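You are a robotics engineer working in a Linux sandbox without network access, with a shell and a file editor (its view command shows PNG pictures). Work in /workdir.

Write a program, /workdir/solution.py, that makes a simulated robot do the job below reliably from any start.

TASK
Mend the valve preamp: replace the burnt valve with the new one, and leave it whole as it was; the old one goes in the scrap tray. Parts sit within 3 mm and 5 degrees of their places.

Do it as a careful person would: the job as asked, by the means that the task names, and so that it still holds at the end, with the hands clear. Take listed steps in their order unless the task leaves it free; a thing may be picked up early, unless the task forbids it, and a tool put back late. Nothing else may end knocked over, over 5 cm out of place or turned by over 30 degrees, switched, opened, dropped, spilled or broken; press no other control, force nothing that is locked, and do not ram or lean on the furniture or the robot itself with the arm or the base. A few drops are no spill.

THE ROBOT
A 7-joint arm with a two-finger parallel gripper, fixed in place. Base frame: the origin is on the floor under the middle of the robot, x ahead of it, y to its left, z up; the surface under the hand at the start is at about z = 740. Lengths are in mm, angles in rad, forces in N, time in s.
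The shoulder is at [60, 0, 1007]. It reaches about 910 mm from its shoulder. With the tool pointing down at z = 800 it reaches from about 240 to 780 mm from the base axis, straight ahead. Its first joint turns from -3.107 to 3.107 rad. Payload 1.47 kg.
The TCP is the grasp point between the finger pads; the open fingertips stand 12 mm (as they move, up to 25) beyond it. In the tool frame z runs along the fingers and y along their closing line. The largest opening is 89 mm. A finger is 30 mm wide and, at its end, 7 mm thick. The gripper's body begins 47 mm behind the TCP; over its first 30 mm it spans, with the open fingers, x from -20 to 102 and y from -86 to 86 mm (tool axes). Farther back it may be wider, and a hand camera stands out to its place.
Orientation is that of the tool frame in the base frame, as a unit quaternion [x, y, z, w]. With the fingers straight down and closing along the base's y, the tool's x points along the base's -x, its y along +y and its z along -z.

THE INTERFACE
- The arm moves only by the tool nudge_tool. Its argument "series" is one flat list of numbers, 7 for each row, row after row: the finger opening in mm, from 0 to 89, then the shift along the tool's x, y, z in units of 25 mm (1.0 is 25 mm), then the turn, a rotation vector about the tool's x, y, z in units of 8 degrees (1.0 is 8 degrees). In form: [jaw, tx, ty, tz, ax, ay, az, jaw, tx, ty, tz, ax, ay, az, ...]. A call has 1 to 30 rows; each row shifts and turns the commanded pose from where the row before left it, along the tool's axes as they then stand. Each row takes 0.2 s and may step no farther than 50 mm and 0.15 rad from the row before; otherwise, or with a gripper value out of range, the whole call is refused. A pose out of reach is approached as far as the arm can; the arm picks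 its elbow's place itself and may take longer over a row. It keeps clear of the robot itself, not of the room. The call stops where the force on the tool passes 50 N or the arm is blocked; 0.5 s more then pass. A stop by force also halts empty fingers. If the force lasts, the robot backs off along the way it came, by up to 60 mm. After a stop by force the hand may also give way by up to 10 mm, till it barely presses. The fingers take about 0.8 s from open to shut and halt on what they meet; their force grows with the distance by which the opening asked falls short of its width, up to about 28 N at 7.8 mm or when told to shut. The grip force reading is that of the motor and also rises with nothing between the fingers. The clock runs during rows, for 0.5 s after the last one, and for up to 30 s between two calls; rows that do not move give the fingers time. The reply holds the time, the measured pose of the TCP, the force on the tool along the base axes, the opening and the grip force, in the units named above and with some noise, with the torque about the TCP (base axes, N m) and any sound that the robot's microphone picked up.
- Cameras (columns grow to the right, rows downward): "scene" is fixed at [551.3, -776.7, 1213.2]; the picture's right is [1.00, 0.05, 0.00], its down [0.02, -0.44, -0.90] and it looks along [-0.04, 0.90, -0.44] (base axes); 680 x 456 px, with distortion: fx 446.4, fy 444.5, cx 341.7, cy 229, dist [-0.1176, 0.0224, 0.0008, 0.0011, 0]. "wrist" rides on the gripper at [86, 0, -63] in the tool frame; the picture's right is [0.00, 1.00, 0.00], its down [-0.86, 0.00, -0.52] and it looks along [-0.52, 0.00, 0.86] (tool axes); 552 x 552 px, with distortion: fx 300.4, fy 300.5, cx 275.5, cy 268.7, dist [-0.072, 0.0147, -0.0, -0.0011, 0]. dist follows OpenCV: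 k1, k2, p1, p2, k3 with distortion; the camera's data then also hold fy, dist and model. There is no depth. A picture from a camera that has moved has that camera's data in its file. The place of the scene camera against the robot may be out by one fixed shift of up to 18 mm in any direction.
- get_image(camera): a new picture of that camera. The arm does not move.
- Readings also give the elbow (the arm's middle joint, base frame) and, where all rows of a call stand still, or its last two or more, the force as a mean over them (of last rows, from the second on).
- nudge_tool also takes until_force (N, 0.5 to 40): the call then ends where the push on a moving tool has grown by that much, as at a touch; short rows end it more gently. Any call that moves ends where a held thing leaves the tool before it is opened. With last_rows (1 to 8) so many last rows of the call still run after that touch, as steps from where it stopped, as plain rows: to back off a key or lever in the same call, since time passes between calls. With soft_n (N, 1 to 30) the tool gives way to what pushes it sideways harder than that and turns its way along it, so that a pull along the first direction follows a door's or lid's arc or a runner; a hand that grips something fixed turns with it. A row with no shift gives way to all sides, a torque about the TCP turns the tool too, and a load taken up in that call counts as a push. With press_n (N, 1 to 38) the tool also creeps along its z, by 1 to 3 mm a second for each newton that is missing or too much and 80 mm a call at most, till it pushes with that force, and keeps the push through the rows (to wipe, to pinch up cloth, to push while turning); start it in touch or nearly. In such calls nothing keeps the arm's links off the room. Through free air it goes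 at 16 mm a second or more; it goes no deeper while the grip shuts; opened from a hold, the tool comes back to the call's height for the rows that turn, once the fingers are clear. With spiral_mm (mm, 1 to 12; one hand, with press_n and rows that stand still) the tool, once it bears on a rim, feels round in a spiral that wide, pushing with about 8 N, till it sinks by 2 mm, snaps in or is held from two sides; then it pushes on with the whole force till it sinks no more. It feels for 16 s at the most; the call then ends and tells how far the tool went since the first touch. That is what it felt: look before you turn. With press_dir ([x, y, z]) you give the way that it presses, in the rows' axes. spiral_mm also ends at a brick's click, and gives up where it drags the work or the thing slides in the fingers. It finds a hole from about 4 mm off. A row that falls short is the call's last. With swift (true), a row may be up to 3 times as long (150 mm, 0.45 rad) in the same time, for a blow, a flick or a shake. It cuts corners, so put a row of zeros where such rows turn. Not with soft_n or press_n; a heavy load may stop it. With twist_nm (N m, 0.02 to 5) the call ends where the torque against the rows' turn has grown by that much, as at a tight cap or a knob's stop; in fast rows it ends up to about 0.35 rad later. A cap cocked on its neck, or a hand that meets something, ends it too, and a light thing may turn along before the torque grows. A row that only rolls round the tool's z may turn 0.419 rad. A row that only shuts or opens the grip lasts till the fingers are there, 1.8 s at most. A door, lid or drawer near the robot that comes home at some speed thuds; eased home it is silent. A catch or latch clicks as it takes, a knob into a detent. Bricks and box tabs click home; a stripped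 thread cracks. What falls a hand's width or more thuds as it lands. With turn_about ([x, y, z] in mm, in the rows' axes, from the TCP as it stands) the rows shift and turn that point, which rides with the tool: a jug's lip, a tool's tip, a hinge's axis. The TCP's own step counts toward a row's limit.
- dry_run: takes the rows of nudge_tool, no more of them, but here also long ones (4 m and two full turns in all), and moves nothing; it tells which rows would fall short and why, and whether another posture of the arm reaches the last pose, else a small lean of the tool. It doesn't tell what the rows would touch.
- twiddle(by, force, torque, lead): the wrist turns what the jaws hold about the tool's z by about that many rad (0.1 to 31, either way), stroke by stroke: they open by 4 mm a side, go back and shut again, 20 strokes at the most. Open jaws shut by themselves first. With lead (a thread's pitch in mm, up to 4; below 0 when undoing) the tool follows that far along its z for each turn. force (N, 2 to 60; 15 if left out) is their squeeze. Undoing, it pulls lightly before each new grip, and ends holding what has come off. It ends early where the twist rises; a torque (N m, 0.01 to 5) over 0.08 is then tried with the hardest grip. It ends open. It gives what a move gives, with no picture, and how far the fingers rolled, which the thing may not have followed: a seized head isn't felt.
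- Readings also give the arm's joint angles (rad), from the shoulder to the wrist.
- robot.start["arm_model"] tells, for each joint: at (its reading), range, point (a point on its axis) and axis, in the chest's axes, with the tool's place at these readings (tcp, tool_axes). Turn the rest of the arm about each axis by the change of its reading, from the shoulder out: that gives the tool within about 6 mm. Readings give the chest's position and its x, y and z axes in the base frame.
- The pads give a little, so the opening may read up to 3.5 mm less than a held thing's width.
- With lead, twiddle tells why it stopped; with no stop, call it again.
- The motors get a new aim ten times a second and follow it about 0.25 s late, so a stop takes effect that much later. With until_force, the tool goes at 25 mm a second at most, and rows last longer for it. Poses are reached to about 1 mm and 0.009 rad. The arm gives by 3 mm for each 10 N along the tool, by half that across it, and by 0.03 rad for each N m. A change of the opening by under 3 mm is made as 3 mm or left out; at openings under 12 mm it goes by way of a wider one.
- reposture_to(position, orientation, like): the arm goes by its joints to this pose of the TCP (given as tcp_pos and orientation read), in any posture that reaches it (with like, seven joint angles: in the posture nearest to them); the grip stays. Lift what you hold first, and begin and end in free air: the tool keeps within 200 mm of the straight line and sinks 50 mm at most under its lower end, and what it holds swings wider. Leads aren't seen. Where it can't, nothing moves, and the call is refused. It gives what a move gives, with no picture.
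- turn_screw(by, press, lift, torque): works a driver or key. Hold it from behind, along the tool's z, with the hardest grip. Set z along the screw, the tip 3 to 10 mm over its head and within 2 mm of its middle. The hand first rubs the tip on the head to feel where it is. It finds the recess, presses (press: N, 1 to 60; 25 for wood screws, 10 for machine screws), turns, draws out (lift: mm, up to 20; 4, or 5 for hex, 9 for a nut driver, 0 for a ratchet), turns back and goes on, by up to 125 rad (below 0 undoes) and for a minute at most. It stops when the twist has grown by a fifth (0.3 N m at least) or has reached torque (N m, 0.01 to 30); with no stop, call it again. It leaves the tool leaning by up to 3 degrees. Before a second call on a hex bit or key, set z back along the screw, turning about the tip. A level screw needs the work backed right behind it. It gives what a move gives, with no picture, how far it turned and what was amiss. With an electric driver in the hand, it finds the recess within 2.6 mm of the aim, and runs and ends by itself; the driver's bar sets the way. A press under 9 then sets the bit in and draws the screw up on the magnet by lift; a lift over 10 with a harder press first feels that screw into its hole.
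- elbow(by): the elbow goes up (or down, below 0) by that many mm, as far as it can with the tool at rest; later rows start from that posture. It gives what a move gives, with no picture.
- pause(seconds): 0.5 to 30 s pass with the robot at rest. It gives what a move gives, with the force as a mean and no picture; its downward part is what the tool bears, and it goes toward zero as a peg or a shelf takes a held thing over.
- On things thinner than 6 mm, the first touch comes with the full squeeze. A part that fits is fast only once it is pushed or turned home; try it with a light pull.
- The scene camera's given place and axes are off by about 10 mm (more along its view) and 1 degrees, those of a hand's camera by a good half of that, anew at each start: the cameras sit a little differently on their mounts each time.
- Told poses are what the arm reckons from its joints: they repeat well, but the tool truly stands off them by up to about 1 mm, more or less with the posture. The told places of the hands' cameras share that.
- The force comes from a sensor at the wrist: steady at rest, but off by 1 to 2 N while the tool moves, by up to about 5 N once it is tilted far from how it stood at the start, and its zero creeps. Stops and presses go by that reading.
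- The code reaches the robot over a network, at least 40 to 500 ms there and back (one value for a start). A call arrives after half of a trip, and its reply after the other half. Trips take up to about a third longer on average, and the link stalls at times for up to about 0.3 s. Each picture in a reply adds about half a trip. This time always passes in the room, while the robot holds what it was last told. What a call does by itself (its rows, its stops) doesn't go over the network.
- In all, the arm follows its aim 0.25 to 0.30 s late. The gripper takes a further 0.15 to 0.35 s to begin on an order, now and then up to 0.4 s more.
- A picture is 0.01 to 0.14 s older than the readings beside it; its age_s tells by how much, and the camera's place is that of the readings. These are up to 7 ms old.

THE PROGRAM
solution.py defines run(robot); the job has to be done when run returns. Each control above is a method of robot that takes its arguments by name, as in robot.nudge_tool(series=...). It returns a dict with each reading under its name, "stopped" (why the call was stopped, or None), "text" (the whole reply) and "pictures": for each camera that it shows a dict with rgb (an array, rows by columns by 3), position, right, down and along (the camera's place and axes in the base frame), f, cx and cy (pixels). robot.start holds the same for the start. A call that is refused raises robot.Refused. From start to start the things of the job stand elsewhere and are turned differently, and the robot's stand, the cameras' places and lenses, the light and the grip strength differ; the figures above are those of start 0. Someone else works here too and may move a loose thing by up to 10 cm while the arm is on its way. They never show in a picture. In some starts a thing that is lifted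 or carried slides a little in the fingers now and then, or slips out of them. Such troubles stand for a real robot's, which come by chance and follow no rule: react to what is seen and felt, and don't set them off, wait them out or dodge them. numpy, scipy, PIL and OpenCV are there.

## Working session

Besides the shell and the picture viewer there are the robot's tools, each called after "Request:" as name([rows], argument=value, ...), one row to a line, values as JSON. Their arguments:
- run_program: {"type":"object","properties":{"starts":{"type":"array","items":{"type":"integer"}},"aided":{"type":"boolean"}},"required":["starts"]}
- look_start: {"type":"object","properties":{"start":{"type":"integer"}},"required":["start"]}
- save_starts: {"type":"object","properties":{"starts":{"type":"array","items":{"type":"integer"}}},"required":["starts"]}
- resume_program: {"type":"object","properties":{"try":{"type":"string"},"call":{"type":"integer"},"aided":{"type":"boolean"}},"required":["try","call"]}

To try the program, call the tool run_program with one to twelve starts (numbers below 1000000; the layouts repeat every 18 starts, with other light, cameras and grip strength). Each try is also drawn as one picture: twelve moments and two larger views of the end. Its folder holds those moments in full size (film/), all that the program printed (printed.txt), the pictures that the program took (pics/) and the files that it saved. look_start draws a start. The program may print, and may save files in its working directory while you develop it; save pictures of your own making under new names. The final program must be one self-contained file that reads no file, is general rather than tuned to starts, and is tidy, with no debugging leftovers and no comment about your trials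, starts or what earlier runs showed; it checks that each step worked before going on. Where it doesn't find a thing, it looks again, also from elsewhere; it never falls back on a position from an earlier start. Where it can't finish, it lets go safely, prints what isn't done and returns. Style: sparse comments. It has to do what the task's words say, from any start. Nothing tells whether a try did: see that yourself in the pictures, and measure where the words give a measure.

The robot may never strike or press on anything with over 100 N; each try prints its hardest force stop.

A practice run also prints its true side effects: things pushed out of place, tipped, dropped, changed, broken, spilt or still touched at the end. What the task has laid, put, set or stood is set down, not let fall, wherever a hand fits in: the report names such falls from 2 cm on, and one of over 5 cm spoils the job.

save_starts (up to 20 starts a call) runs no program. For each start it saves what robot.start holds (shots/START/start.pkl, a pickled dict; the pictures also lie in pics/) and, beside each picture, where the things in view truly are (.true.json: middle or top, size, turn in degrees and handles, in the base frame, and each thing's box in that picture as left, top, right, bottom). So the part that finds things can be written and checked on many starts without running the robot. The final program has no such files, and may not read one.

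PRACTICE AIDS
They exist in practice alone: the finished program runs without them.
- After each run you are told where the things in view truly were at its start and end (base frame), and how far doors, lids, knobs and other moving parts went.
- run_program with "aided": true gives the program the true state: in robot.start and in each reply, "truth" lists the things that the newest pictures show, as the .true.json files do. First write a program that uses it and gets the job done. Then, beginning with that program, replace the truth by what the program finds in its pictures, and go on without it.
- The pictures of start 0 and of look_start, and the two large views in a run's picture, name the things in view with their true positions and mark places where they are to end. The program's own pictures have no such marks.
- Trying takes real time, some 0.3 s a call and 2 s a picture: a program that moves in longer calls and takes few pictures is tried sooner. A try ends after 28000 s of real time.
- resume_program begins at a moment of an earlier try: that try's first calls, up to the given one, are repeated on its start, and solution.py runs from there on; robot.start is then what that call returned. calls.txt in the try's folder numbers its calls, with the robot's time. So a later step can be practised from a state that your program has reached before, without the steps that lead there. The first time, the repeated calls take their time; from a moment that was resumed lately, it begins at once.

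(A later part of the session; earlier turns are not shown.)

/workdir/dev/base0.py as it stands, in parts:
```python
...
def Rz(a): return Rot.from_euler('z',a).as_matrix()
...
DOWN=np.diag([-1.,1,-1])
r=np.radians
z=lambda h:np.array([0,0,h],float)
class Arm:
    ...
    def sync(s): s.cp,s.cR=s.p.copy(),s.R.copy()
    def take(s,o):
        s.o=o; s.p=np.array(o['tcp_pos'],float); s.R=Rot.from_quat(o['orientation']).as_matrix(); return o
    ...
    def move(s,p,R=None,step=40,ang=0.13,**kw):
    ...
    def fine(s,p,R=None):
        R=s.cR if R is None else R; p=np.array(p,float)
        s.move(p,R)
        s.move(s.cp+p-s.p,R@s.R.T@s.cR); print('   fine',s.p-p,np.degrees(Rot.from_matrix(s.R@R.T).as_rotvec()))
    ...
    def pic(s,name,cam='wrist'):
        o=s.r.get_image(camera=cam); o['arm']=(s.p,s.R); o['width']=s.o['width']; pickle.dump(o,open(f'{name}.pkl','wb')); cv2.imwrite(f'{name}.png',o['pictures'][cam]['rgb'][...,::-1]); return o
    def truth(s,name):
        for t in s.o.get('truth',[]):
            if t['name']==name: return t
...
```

View /workdir/m.png

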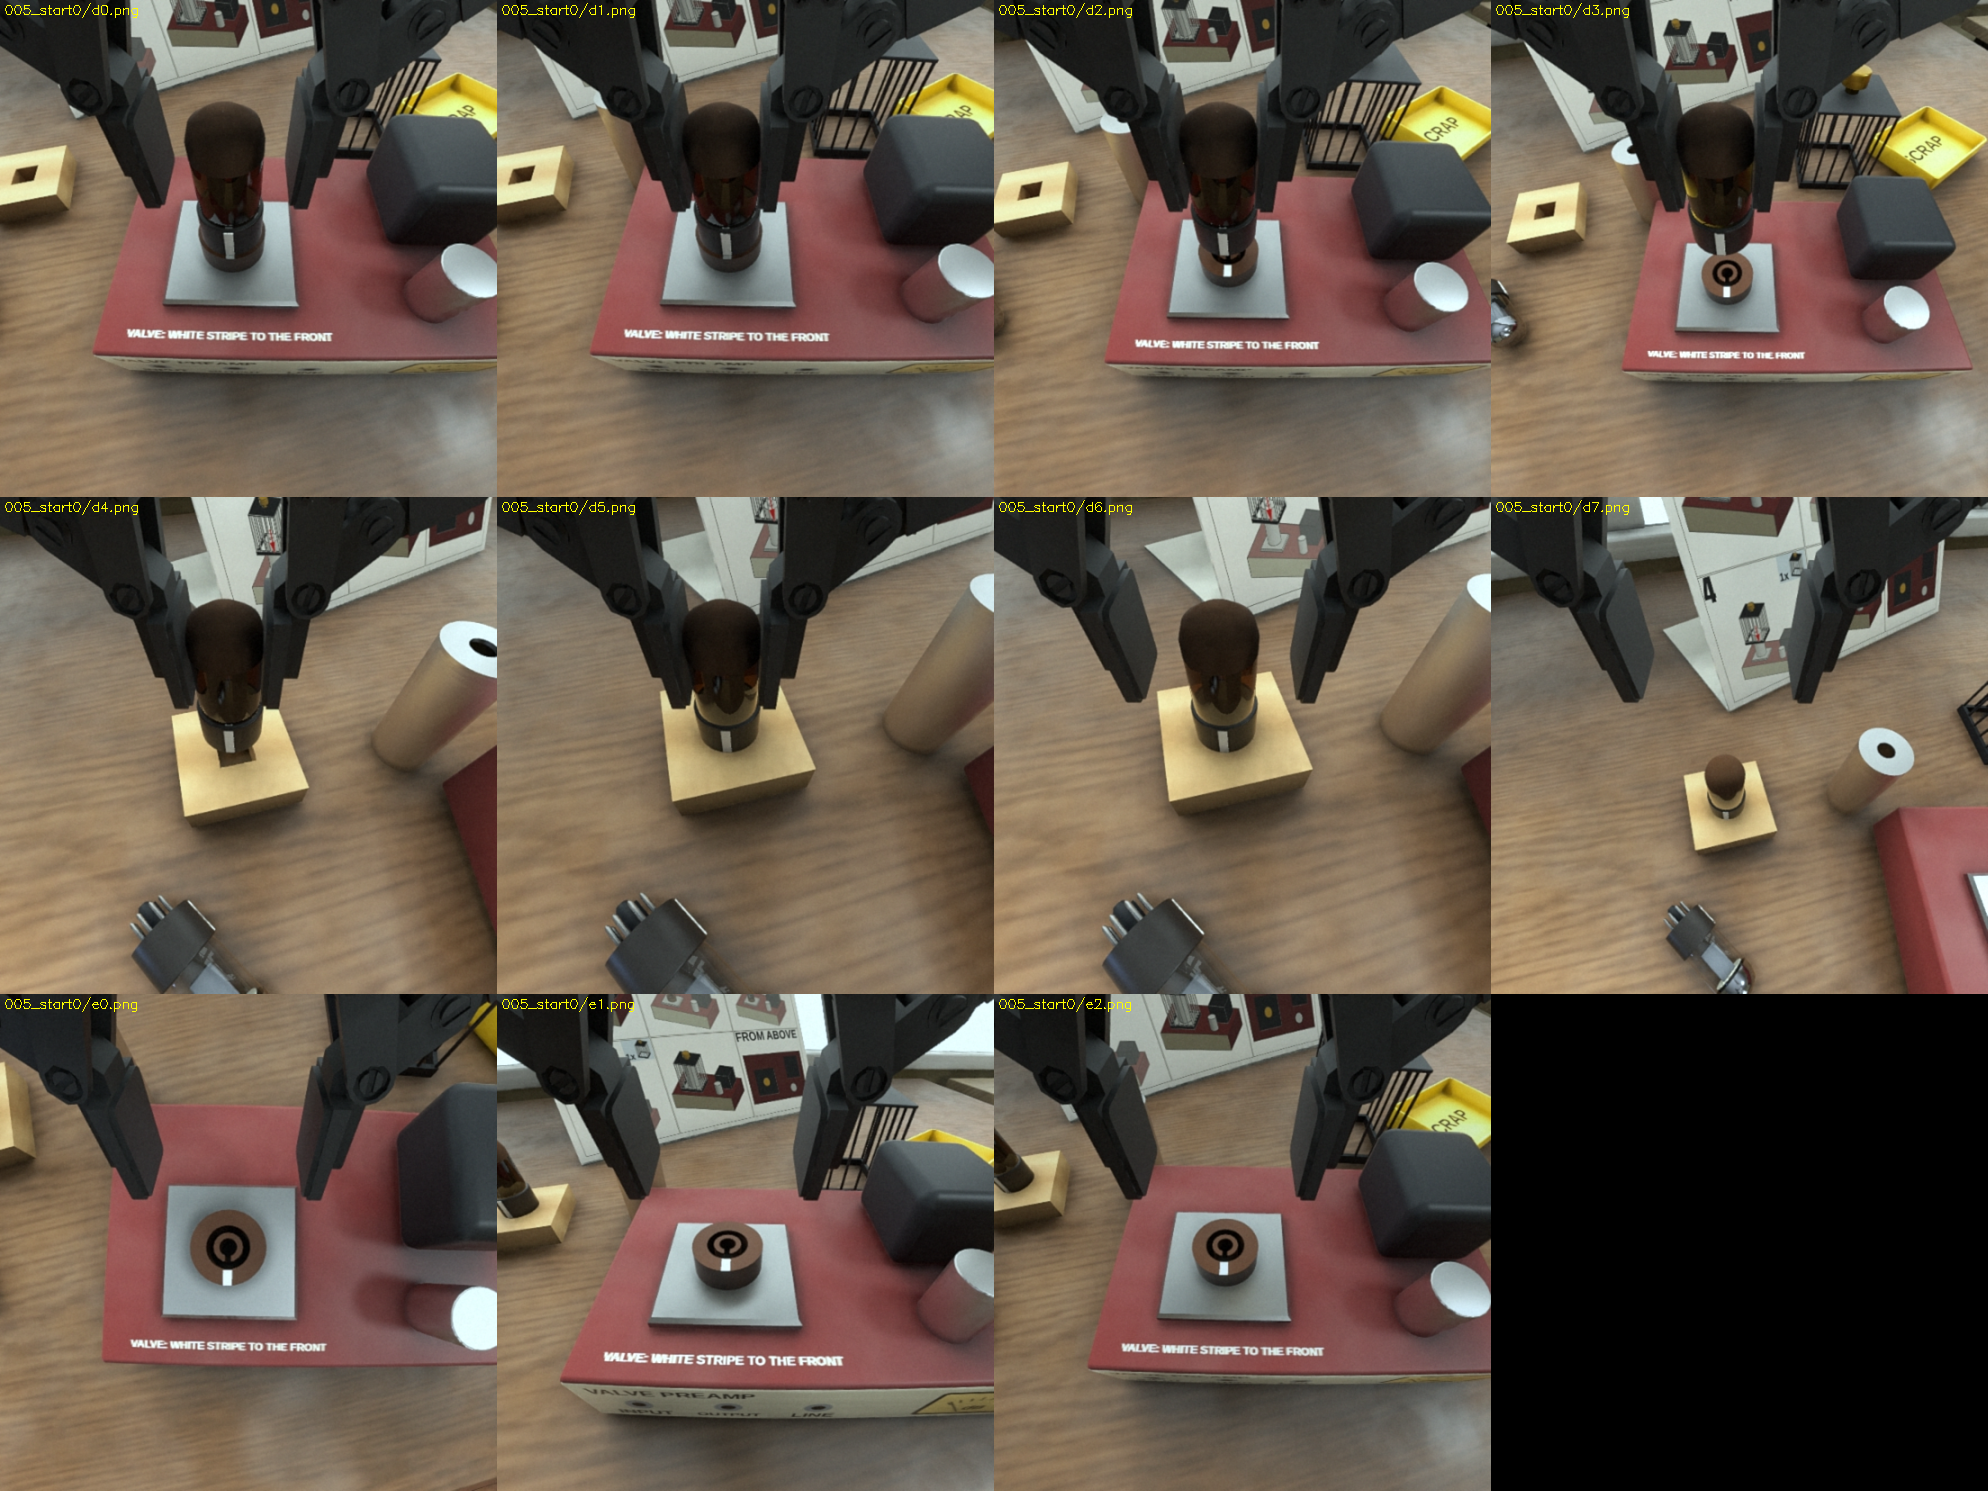

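View /workdir/m2.png

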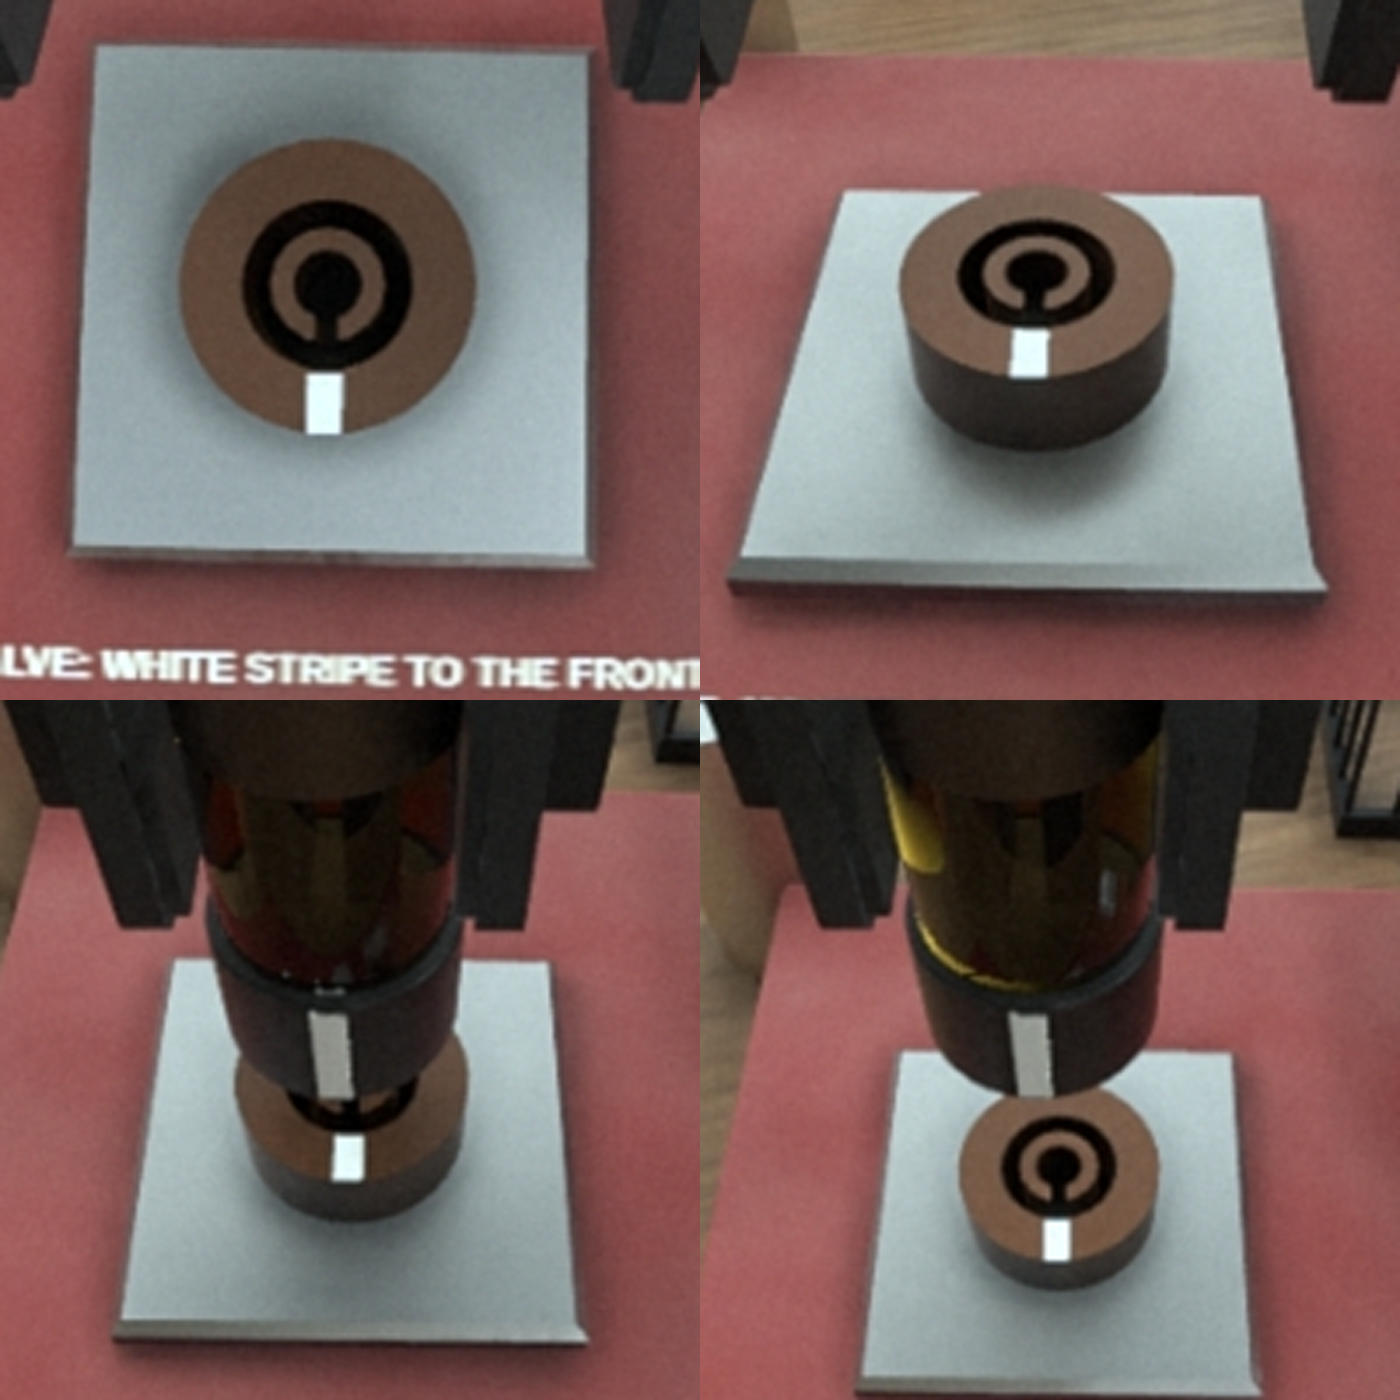

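```bash
cd /workdir; cat runs/005_start0/calls.txt | sed -n 48,70p; cat dev/base0.py > solution.py; cat >> solution.py <<'EOF'
def run(robot):
    a=Arm(robot,0)
    c=np.array([442.3,46.3,0.]); R0=Rz(r(-14))@DOWN
    for dx,dy,dw in [(0,0,0),(1,0,0),(-1,0,0),(0,1,0),(0,-1,0),(2,0,0),(-2,0,0),(0,2,0),(0,-2,0),(0,0,4),(0,0,-4),(0,0,8),(0,0,-8),(0,0,14),(3,0,0)]:
        print('=====',dx,dy,dw)
        R=Rz(r(dw))@R0; q=c+Rz(r(-14))@[dx,dy,0]
        a.fine(q+z(889),R)
        p=a.cp.copy()
        o=a.move(p-z(22),step=2,until_force=4)
        zz=a.p[2]
        if zz<875:
            o=a.move(a.cp-z(6),step=1,until_force=14)
        print('RESULT',dx,dy,dw,zz,a.p[2],o['force'],o.get('heard'))
        a.move(a.cp+z(20),step=4)
        print(a.truth('burnt valve'))
    a.pic('f0')
EOF
```

```text
48 54.6 s get_image
49 55.6 s nudge_tool
50 55.7 s get_image
51 56.9 s nudge_tool
52 57.9 s nudge_tool
53 58.7 s nudge_tool
54 58.7 s get_image
55 60.1 s nudge_tool
56 60.2 s get_image
57 61.0 s nudge_tool
58 61.8 s nudge_tool
59 62.6 s nudge_tool
60 63.4 s nudge_tool
61 64.2 s nudge_tool
62 65.1 s nudge_tool
63 66.3 s nudge_tool
64 66.4 s get_image
65 67.4 s nudge_tool
66 67.4 s get_image
67 69.3 s nudge_tool
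68 70.2 s nudge_tool
69 70.3 s get_image
70 73.8 s nudge_tool
```

Request:
resume_program(try="runs/005_start0", call=63, aided=true)

```text
start 0: the program ran to its end; ended at 161 s after 68 calls; force stops 0; side effects: valve burnt is still touched; picture: runs/006_start0/film.png
truly, at the start (base frame, mm): valve preamp middle [442.0, -6.0, 792.0], turned -105.0 degrees; new valve middle [485.0, 259.0, 755.0], turned -69.0 degrees; shield can middle [444.0, 45.0, 843.0], turned -105.0 degrees; guard cage middle [444.0, 45.0, 855.0], turned -105.0 degrees; scrap tray top [601.0, -271.0, 744.0], turned -67.0 degrees; valve holder middle [590.0, 220.0, 751.0], turned -90.0 degrees
truly, at the end (base frame, mm): valve preamp middle [441.0, -5.0, 792.0], turned -104.0 degrees; new valve middle [485.0, 259.0, 755.0], turned -69.0 degrees; shield can middle [577.0, 102.0, 783.0], turned -104.0 degrees; guard cage middle [601.0, -120.0, 801.0], turned -105.0 degrees; burnt valve middle [445.0, 46.0, 875.0], turned -104.0 degrees; scrap tray top [601.0, -271.0, 744.0], turned -67.0 degrees; valve holder middle [590.0, 220.0, 751.0], turned -90.0 degrees; scrap tray middle [601.0, -271.0, 752.0], turned -67.0 degrees; preamp leaflet middle [867.0, 27.0, 873.0], turned -71.0 degrees
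.1 0.1 6. ] [-0.11  0.02 -0.  ] F [0.1, -0.3, 1.0] M [0.02, 0.1, 0.0] w 28.9 27.9 stopped in row 6: the force on the tool changed by as much as was asked; the commanded pose now lies on the row's line, as far along as the tool got t 146.2 []
RESULT 0 0 -8 872.2 872.2 [0.1, -0.3, 1.0] None
move [442.6  46.5 892.2] err [-0.2 -0.3 -0.5] [ 0.11 -0.02  0.  ] F [0.5, -0.4, 0.1] M [0.06, 0.08, -0.01] w 28.9 28.1  t 147.8 []
{'name': 'burnt valve', 'centre': [442.0, 46.0, 862.0], 'size': [32.0, 32.0, 79.0], 'yaw': -113.0, 'tilt': 0, 'foot_top_z': [823.0, 902.0]}
===== 0 0 14
move [442.3  46.3 889. ] err [ 0.  -1.2 -1.1] [-0.    0.11  0.46] F [0.0, -0.3, -0.7] M [0.05, -0.01, 0.0] w 28.9 27.9  t 149.0 []
move [442.3  47.5 890.1] err [-0.4 -0.9 -0.3] [0.   0.23 0.23] F [0.2, 0.0, -0.4] M [0.0, 0.03, 0.01] w 28.9 27.9  t 149.8 []
   fine [-0.4  0.3  0.8] [-0.    0.11 -0.23]
move [442.3  47.5 868.1] err [ 0.4 -1.1  4. ] [0.   0.23 0.23] F [0.2, -0.4, 0.9] M [0.07, 0.06, 0.0] w 28.9 28.1 stopped in row 11: the force on the tool changed by as much as was asked; the commanded pose now lies on the row's line, as far along as the tool got t 152.4 []
move [442.7  46.4 866.1] err [0.2 0.  5.8] [0. 0. 0.] F [-3.7, -0.7, 12.5] M [0.04, 0.25, 0.0] w 28.9 27.6  t 154.2 []
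RESULT 0 0 14 872.1 871.9 [-3.7, -0.7, 12.5] None
move [442.7  46.4 886.1] err [-0.7  0.2 -0.6] [0. 0. 0.] F [0.1, -0.6, -0.5] M [0.08, 0.01, -0.01] w 28.9 27.8  t 155.8 []
{'name': 'burnt valve', 'centre': [441.0, 47.0, 856.0], 'size': [32.0, 32.0, 79.0], 'yaw': -91.0, 'tilt': 0, 'foot_top_z': [816.0, 895.0]}
===== 3 0 0
move [445.21  45.57 889.  ] err [-0.01  0.43  0.  ] [0.01 0.11 0.11] F [0.3, 0.0, -0.5] M [0.0, 0.05, 0.0] w 28.9 27.6  t 156.8 []
move [445.22  45.15 889.  ] err [-0.22  0.65 -0.3 ] [ 0.07 -0.36  0.32] F [0.5, -0.5, -0.4] M [0.08, 0.08, -0.01] w 28.9 27.9  t 157.6 []
   fine [-0.21  0.23 -0.3 ] [ 0.06 -0.47  0.22]
move [445.22  45.15 867.  ] err [-0.02  0.75 17.2 ] [ 0.07 -0.36  0.32] F [0.2, 0.0, 0.7] M [0.02, 0.04, 0.01] w 28.9 27.9 stopped in row 5: the force on the tool changed by as much as was asked; the commanded pose now lies on the row's line, as far along as the tool got t 159.1 []
RESULT 3 0 0 884.2 884.2 [0.2, 0.0, 0.7] None
move [445.2  45.9 904.2] err [-0.4 -0.2  0.2] [0. 0. 0.] F [0.6, -0.4, -0.1] M [0.06, 0.1, 0.0] w 28.9 28.3  t 160.7 []
{'name': 'burnt valve', 'centre': [445.0, 46.0, 875.0], 'size': [32.0, 32.0, 79.0], 'yaw': -104.0, 'tilt': 0, 'foot_top_z': [835.0, 914.0]}
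```

```bash
cd /workdir; grep -v "^{" runs/006_start0/printed.txt | sed 's/: the force on the tool changed.*got//' | grep -E "=====|RESULT|fine|heard|stopped" | cut -c1-200
```

```text
===== 0 0 0
   fine [0.3 0.6 0.8] [-0.34  0.04 -0.25]
move [443.3  46.8 867.6] err [-0.8  0.2  4.7] [-0.2   0.26 -0.15] F [0.3, -0.1, 0.8] M [-0.01, 0.08, 0.0] w 28.9 27.8 stopped in row 11 t 70.6 []
move [442.5  47.  866.3] err [0.1 0.2 6. ] [-0.01 -0.11  0.11] F [-0.3, -0.5, 0.9] M [0.09, 0.05, 0.01] w 28.9 28.4 stopped in row 6 t 72.7 []
RESULT 0 0 0 872.3 872.3 [-0.3, -0.5, 0.9] None
===== 1 0 0
   fine [ 0.03 -0.26  0.4 ] [0.13 0.1  0.22]
move [442.84  46.42 867.6 ] err [-0.04 -0.52 15.2 ] [0.26 0.2  0.44] F [0.0, 0.3, -0.1] M [-0.04, 0.01, 0.0] w 28.9 27.7 stopped in row 5 t 77.4 []
RESULT 1 0 0 882.8 882.8 [0.0, 0.3, -0.1] None
===== -1 0 0
   fine [ 0.27 -0.64  0.5 ] [ 0.2  -0.26  0.11]
move [441.06  45.88 867.7 ] err [0.64 0.42 4.6 ] [-0.16 -0.33 -0.03] F [0.5, -0.3, 0.9] M [0.08, 0.06, 0.0] w 28.9 28.1 stopped in row 11 t 83.5 []
RESULT -1 0 0 872.3 872.0 [-3.1, -0.6, 12.3] None
===== 0 1 0
   fine [-0.24  0.13  0.5 ] [ 0.2  -0.26  0.22]
move [442.88  48.24 867.6 ] err [-0.78 -1.44 14.4 ] [ 0.14  0.21 -0.03] F [0.0, -0.7, -0.3] M [-0.07, 0.09, 0.0] w 28.9 28.0 stopped in row 6 t 90.1 []
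RESULT 0 1 0 882.0 882.0 [0.0, -0.7, -0.3] None
===== 0 -1 0
   fine [ 0.24 -0.73  0.2 ] [ 0.2  -0.26  0.22]
move [441.92  43.86 866.9 ] err [ 0.28  0.94 16.8 ] [-0.17 -0.44 -0.15] F [0.5, 0.2, 0.0] M [0.04, 0.07, 0.0] w 28.9 28.1 stopped in row 5 t 94.8 []
RESULT 0 -1 0 883.7 883.7 [0.5, 0.2, 0.0] None
===== 2 0 0
   fine [-0.04 -0.72 -0.3 ] [ 0.16  0.33 -0.36]
move [444.18  45.43 867.4 ] err [ 0.02 -0.23 16.9 ] [ 0.28  0.43 -0.14] F [0.5, -0.1, 0.6] M [0.02, 0.05, 0.0] w 28.9 27.6 stopped in row 5 t 99.5 []
RESULT 2 0 0 884.3 884.3 [0.5, -0.1, 0.6] None
===== -2 0 0
   fine [-0.46  0.12  0.4 ] [ 0.14  0.21 -0.36]
move [439.52  46.57 867.5 ] err [ 0.88  0.23 15.4 ] [-0.31 -0.65 -0.03] F [1.7, 0.1, 0.6] M [0.07, 0.01, 0.0] w 28.9 27.5 stopped in row 6 t 104.5 []
RESULT -2 0 0 882.9 882.9 [1.7, 0.1, 0.6] None
===== 0 2 0
   fine [0.62 0.26 0.4 ] [-0.33  0.16  0.22]
move [443.87  48.08 867.4 ] err [-1.37 -0.78  4.9 ] [-0.14  0.71  0.44] F [-0.8, -1.1, 0.8] M [0.02, 0.04, 0.01] w 28.9 27.7 stopped in row 11 t 110.3 []
move [442.5  47.3 866.3] err [0.1 0.  5.9] [0. 0. 0.] F [-0.7, -1.1, 1.3] M [0.04, 0.13, 0.0] w 28.9 27.9 stopped in row 6 t 112.4 []
RESULT 0 2 0 872.3 872.2 [-0.7, -1.1, 1.3] None
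===== 0 -2 0
   fine [ 0.38 -0.16  0.6 ] [-0.11  0.01  0.11]
move [441.23  43.72 867.6 ] err [ 1.17  0.78 16.6 ] [ 0.11 -0.01 -0.37] F [0.3, -0.1, 0.4] M [0.03, 0.06, -0.01] w 28.9 27.8 stopped in row 5 t 117.2 []
RESULT 0 -2 0 884.2 884.2 [0.3, -0.1, 0.4] None
===== 0 0 4
   fine [-0.5  0.   0.4] [-0.12 -0.1   0.24]
move [442.8  46.  867. ] err [-0.3  0.3  5.1] [-0.26 -0.32  0.03] F [0.1, 0.0, 0.6] M [0.02, 0.06, 0.0] w 28.9 28.1 stopped in row 11 t 123.0 []
RESULT 0 0 4 872.1 871.9 [-3.7, -0.3, 12.3] None
===== 0 0 -4
   fine [-0.1  0.  -0.2] [-0.17 -0.32  0.05]
move [442.7  46.5 867.1] err [-0.3 -0.2 15.9] [0.13 0.1  0.11] F [0.3, -0.5, -0.2] M [0.08, 0.05, 0.0] w 28.9 27.7 stopped in row 5 t 129.7 []
RESULT 0 0 -4 883.0 883.0 [0.3, -0.5, -0.2] None
===== 0 0 8
   fine [0.7 0.5 0.6] [ 0.1  -0.35 -0.42]
move [442.7  46.2 868. ] err [0.1 0.4 4.3] [ 0.12  0.11 -0.03] F [-0.1, -0.4, 0.6] M [0.07, 0.02, 0.0] w 28.9 28.0 stopped in row 11 t 135.8 []
move [442.8  46.6 866.3] err [0. 0. 6.] [-0.11  0.12 -0.  ] F [-0.4, -0.2, 0.9] M [0.01, 0.03, 0.0] w 28.9 27.5 stopped in row 6 t 137.9 []
RESULT 0 0 8 872.3 872.3 [-0.4, -0.2, 0.9] None
===== 0 0 -8
   fine [ 0.2 -0.2  0. ] [ 0.09 -0.13 -0.15]
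move [442.9  46.3 868. ] err [-0.4  0.1  4.2] [ 0.18 -0.27 -0.41] F [0.1, 0.2, 0.9] M [0.0, 0.04, 0.0] w 28.9 27.8 stopped in row 11 t 144.1 []
move [442.5  46.4 866.2] err [0.1 0.1 6. ] [-0.11  0.02 -0.  ] F [0.1, -0.3, 1.0] M [0.02, 0.1, 0.0] w 28.9 27.9 stopped in row 6 t 146.2 []
RESULT 0 0 -8 872.2 872.2 [0.1, -0.3, 1.0] None
===== 0 0 14
   fine [-0.4  0.3  0.8] [-0.    0.11 -0.23]
move [442.3  47.5 868.1] err [ 0.4 -1.1  4. ] [0.   0.23 0.23] F [0.2, -0.4, 0.9] M [0.07, 0.06, 0.0] w 28.9 28.1 stopped in row 11 t 152.4 []
RESULT 0 0 14 872.1 871.9 [-3.7, -0.7, 12.5] None
===== 3 0 0
   fine [-0.21  0.23 -0.3 ] [ 0.06 -0.47  0.22]
move [445.22  45.15 867.  ] err [-0.02  0.75 17.2 ] [ 0.07 -0.36  0.32] F [0.2, 0.0, 0.7] M [0.02, 0.04, 0.01] w 28.9 27.9 stopped in row 5 t 159.1 []
RESULT 3 0 0 884.2 884.2 [0.2, 0.0, 0.7] None
```

```bash
cd /workdir; cat dev/base0.py > solution.py; cat >> solution.py <<'EOF'
def run(robot):
    a=Arm(robot,0)
    c=np.array([442.4,46.4,0.]); R0=Rz(r(-14))@DOWN
    def still(n,**kw):
        o=a.take(robot.nudge_tool(series=[0.]*7*n,**kw)); a.sync(); print('still',kw,a.p,o['force'],o['moment'],o['stopped'],o.get('heard'),o['time']); print([l for l in o['text'].split('\n') if not l.startswith(('time','tcp','orie','force','moment','width','grip_f','joint','elbow','chest'))])
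    for dx,dy,dw,mode in [(0,0,0,'p'),(1,0,0,'p'),(0,-1.5,0,'p'),(2,0,0,'p'),(0,-2,0,'s'),(3,0,0,'s'),(-2,2,3,'s'),(0,0,14,'p'),(0,0,25,'p')]:
        print('=====',dx,dy,dw)
        R=Rz(r(dw))@R0; q=c+Rz(r(-14))@[dx,dy,0]
        a.fine(q+z(889),R)
        p=a.cp.copy()
        o=a.move(p-z(22),step=2,until_force=4)
        zz=a.p[2]
        if mode=='s': still(8,press_n=22,spiral_mm=4)
        else:
            still(8,press_n=10); still(8,press_n=16); still(8,press_n=22)
        print('RESULT',dx,dy,dw,zz,a.p[2])
        print(a.truth('burnt valve'))
        a.move([*a.cp[:2],872.5],step=4)
        a.move([*a.cp[:2],874.5],step=4)
        a.move([*a.cp[:2],890],step=3)
    a.pic('f0')
EOF
```

```text
(no output)
```

Request:
resume_program(try="runs/005_start0", call=63, aided=true)

```text
start 0: the program ran to its end; ended at 188 s after 76 calls; force stops 0; side effects: valve burnt is still touched; picture: runs/007_start0/film.png
truly, at the start (base frame, mm): valve preamp middle [442.0, -6.0, 792.0], turned -105.0 degrees; new valve middle [485.0, 259.0, 755.0], turned -69.0 degrees; shield can middle [444.0, 45.0, 843.0], turned -105.0 degrees; guard cage middle [444.0, 45.0, 855.0], turned -105.0 degrees; scrap tray top [601.0, -271.0, 744.0], turned -67.0 degrees; valve holder middle [590.0, 220.0, 751.0], turned -90.0 degrees
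truly, at the end (base frame, mm): valve preamp middle [441.0, -5.0, 792.0], turned -104.0 degrees; new valve middle [485.0, 259.0, 755.0], turned -69.0 degrees; shield can middle [577.0, 102.0, 783.0], turned -104.0 degrees; guard cage middle [601.0, -120.0, 801.0], turned -105.0 degrees; burnt valve middle [443.0, 47.0, 852.0], turned -80.0 degrees; scrap tray top [601.0, -271.0, 744.0], turned -67.0 degrees; valve holder middle [590.0, 220.0, 751.0], turned -90.0 degrees; scrap tray middle [601.0, -271.0, 752.0], turned -67.0 degrees; preamp leaflet middle [867.0, 27.0, 873.0], turned -71.0 degrees
43.3  46.6 869.2] [-0.7, -0.5, 8.2] [0.03, 0.06, 0.01] None None 166.0
['mean force: [-1.01, -0.46, 8.64]']
still {'press_n': 16} [443.8  46.7 869. ] [-5.2, -1.0, 16.4] [0.01, 0.29, 0.01] None None 168.2
['mean force: [-4.45, -0.9, 15.5]']
still {'press_n': 22} [443.   46.5 868.3] [-8.2, -1.3, 21.4] [0.04, 0.21, -0.01] None snap 170.4
['mean force: [-7.82, -1.37, 20.91]', 'heard: snap']
RESULT 0 0 14 869.5 868.3
{'name': 'burnt valve', 'centre': [442.0, 47.0, 841.0], 'size': [32.0, 32.0, 79.0], 'yaw': -91.0, 'tilt': 1, 'foot_top_z': [802.0, 881.0]}
move [443.   46.5 872.5] err [-0.2 -0.1 -4.2] [0.11 0.11 0.  ] F [-5.4, -1.0, 13.7] M [0.08, 0.09, 0.0] w 28.9 28.0  t 171.3 []
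move [443.   46.5 874.5] err [-0.2 -0.1 -6.2] [0.11 0.11 0.  ] F [-3.7, -0.7, 9.6] M [0.04, 0.03, -0.01] w 28.9 27.4  t 172.1 []
move [443.   46.5 890. ] err [-1.   0.  -9.3] [-0.    0.57 -0.  ] F [0.3, -0.4, -0.6] M [0.05, 0.04, -0.01] w 28.9 27.4  t 173.9 ['heardpop']
===== 0 0 25
move [442.4  46.4 889. ] err [-0.3  0.1 -8.4] [ 0.07  0.47 -0.45] F [2.1, -1.2, 1.9] M [-0.02, -0.02, 0.0] w 28.9 27.6  t 174.9 []
move [442.7  46.3 897.4] err [-1.  -0.2 -9.5] [ 0.18  0.48 -0.19] F [0.3, -0.6, -0.5] M [0.09, 0.05, 0.0] w 28.9 28.2  t 175.7 []
   fine [-0.7 -0.3 -1.1] [0.11 0.01 0.25]
move [442.7  46.3 875.4] err [0.2 0.  4.2] [ 0.19  0.36 -0.19] F [0.7, -1.1, -0.1] M [0.07, 0.0, 0.0] w 28.9 27.8 stopped in row 6: the force on the tool changed by as much as was asked; the commanded pose now lies on the row's line, as far along as the tool got t 177.5 []
still {'press_n': 10} [443.7  46.3 878.9] [-1.6, -1.7, 10.5] [-0.01, 0.23, 0.01] None None 179.7
['mean force: [-1.33, -1.49, 9.38]']
still {'press_n': 16} [444.8  46.8 878.6] [-1.9, -2.0, 15.6] [-0.04, 0.22, 0.0] None None 181.9
['mean force: [-1.97, -2.05, 15.07]']
still {'press_n': 22} [448.   47.4 877.7] [1.3, -0.6, 21.7] [-0.03, 0.21, -0.01] None None 184.1
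['mean force: [0.09, -1.51, 20.11]']
RESULT 0 0 25 879.6 877.7
{'name': 'burnt valve', 'centre': [446.0, 48.0, 851.0], 'size': [32.0, 32.0, 79.0], 'yaw': -80.0, 'tilt': 7, 'foot_top_z': [809.0, 892.0]}
move [448.   47.4 872.5] err [3.1 0.4 3.9] [ 0.15 -0.33 -0.11] F [4.2, -0.8, 26.2] M [0.0, 0.13, 0.01] w 28.9 27.6  t 185.1 []
move [448.   47.4 874.5] err [3.2 0.5 1.8] [ 0.18 -0.67 -0.11] F [6.4, -0.8, 23.4] M [0.04, 0.15, 0.02] w 28.9 27.9  t 185.8 []
move [448.   47.4 890. ] err [ -3.3  -0.6 -11.2] [ 0.02 -0.23 -0.11] F [5.3, -0.4, -1.0] M [0.06, -0.33, 0.0] w 28.9 27.7  t 187.6 []
```

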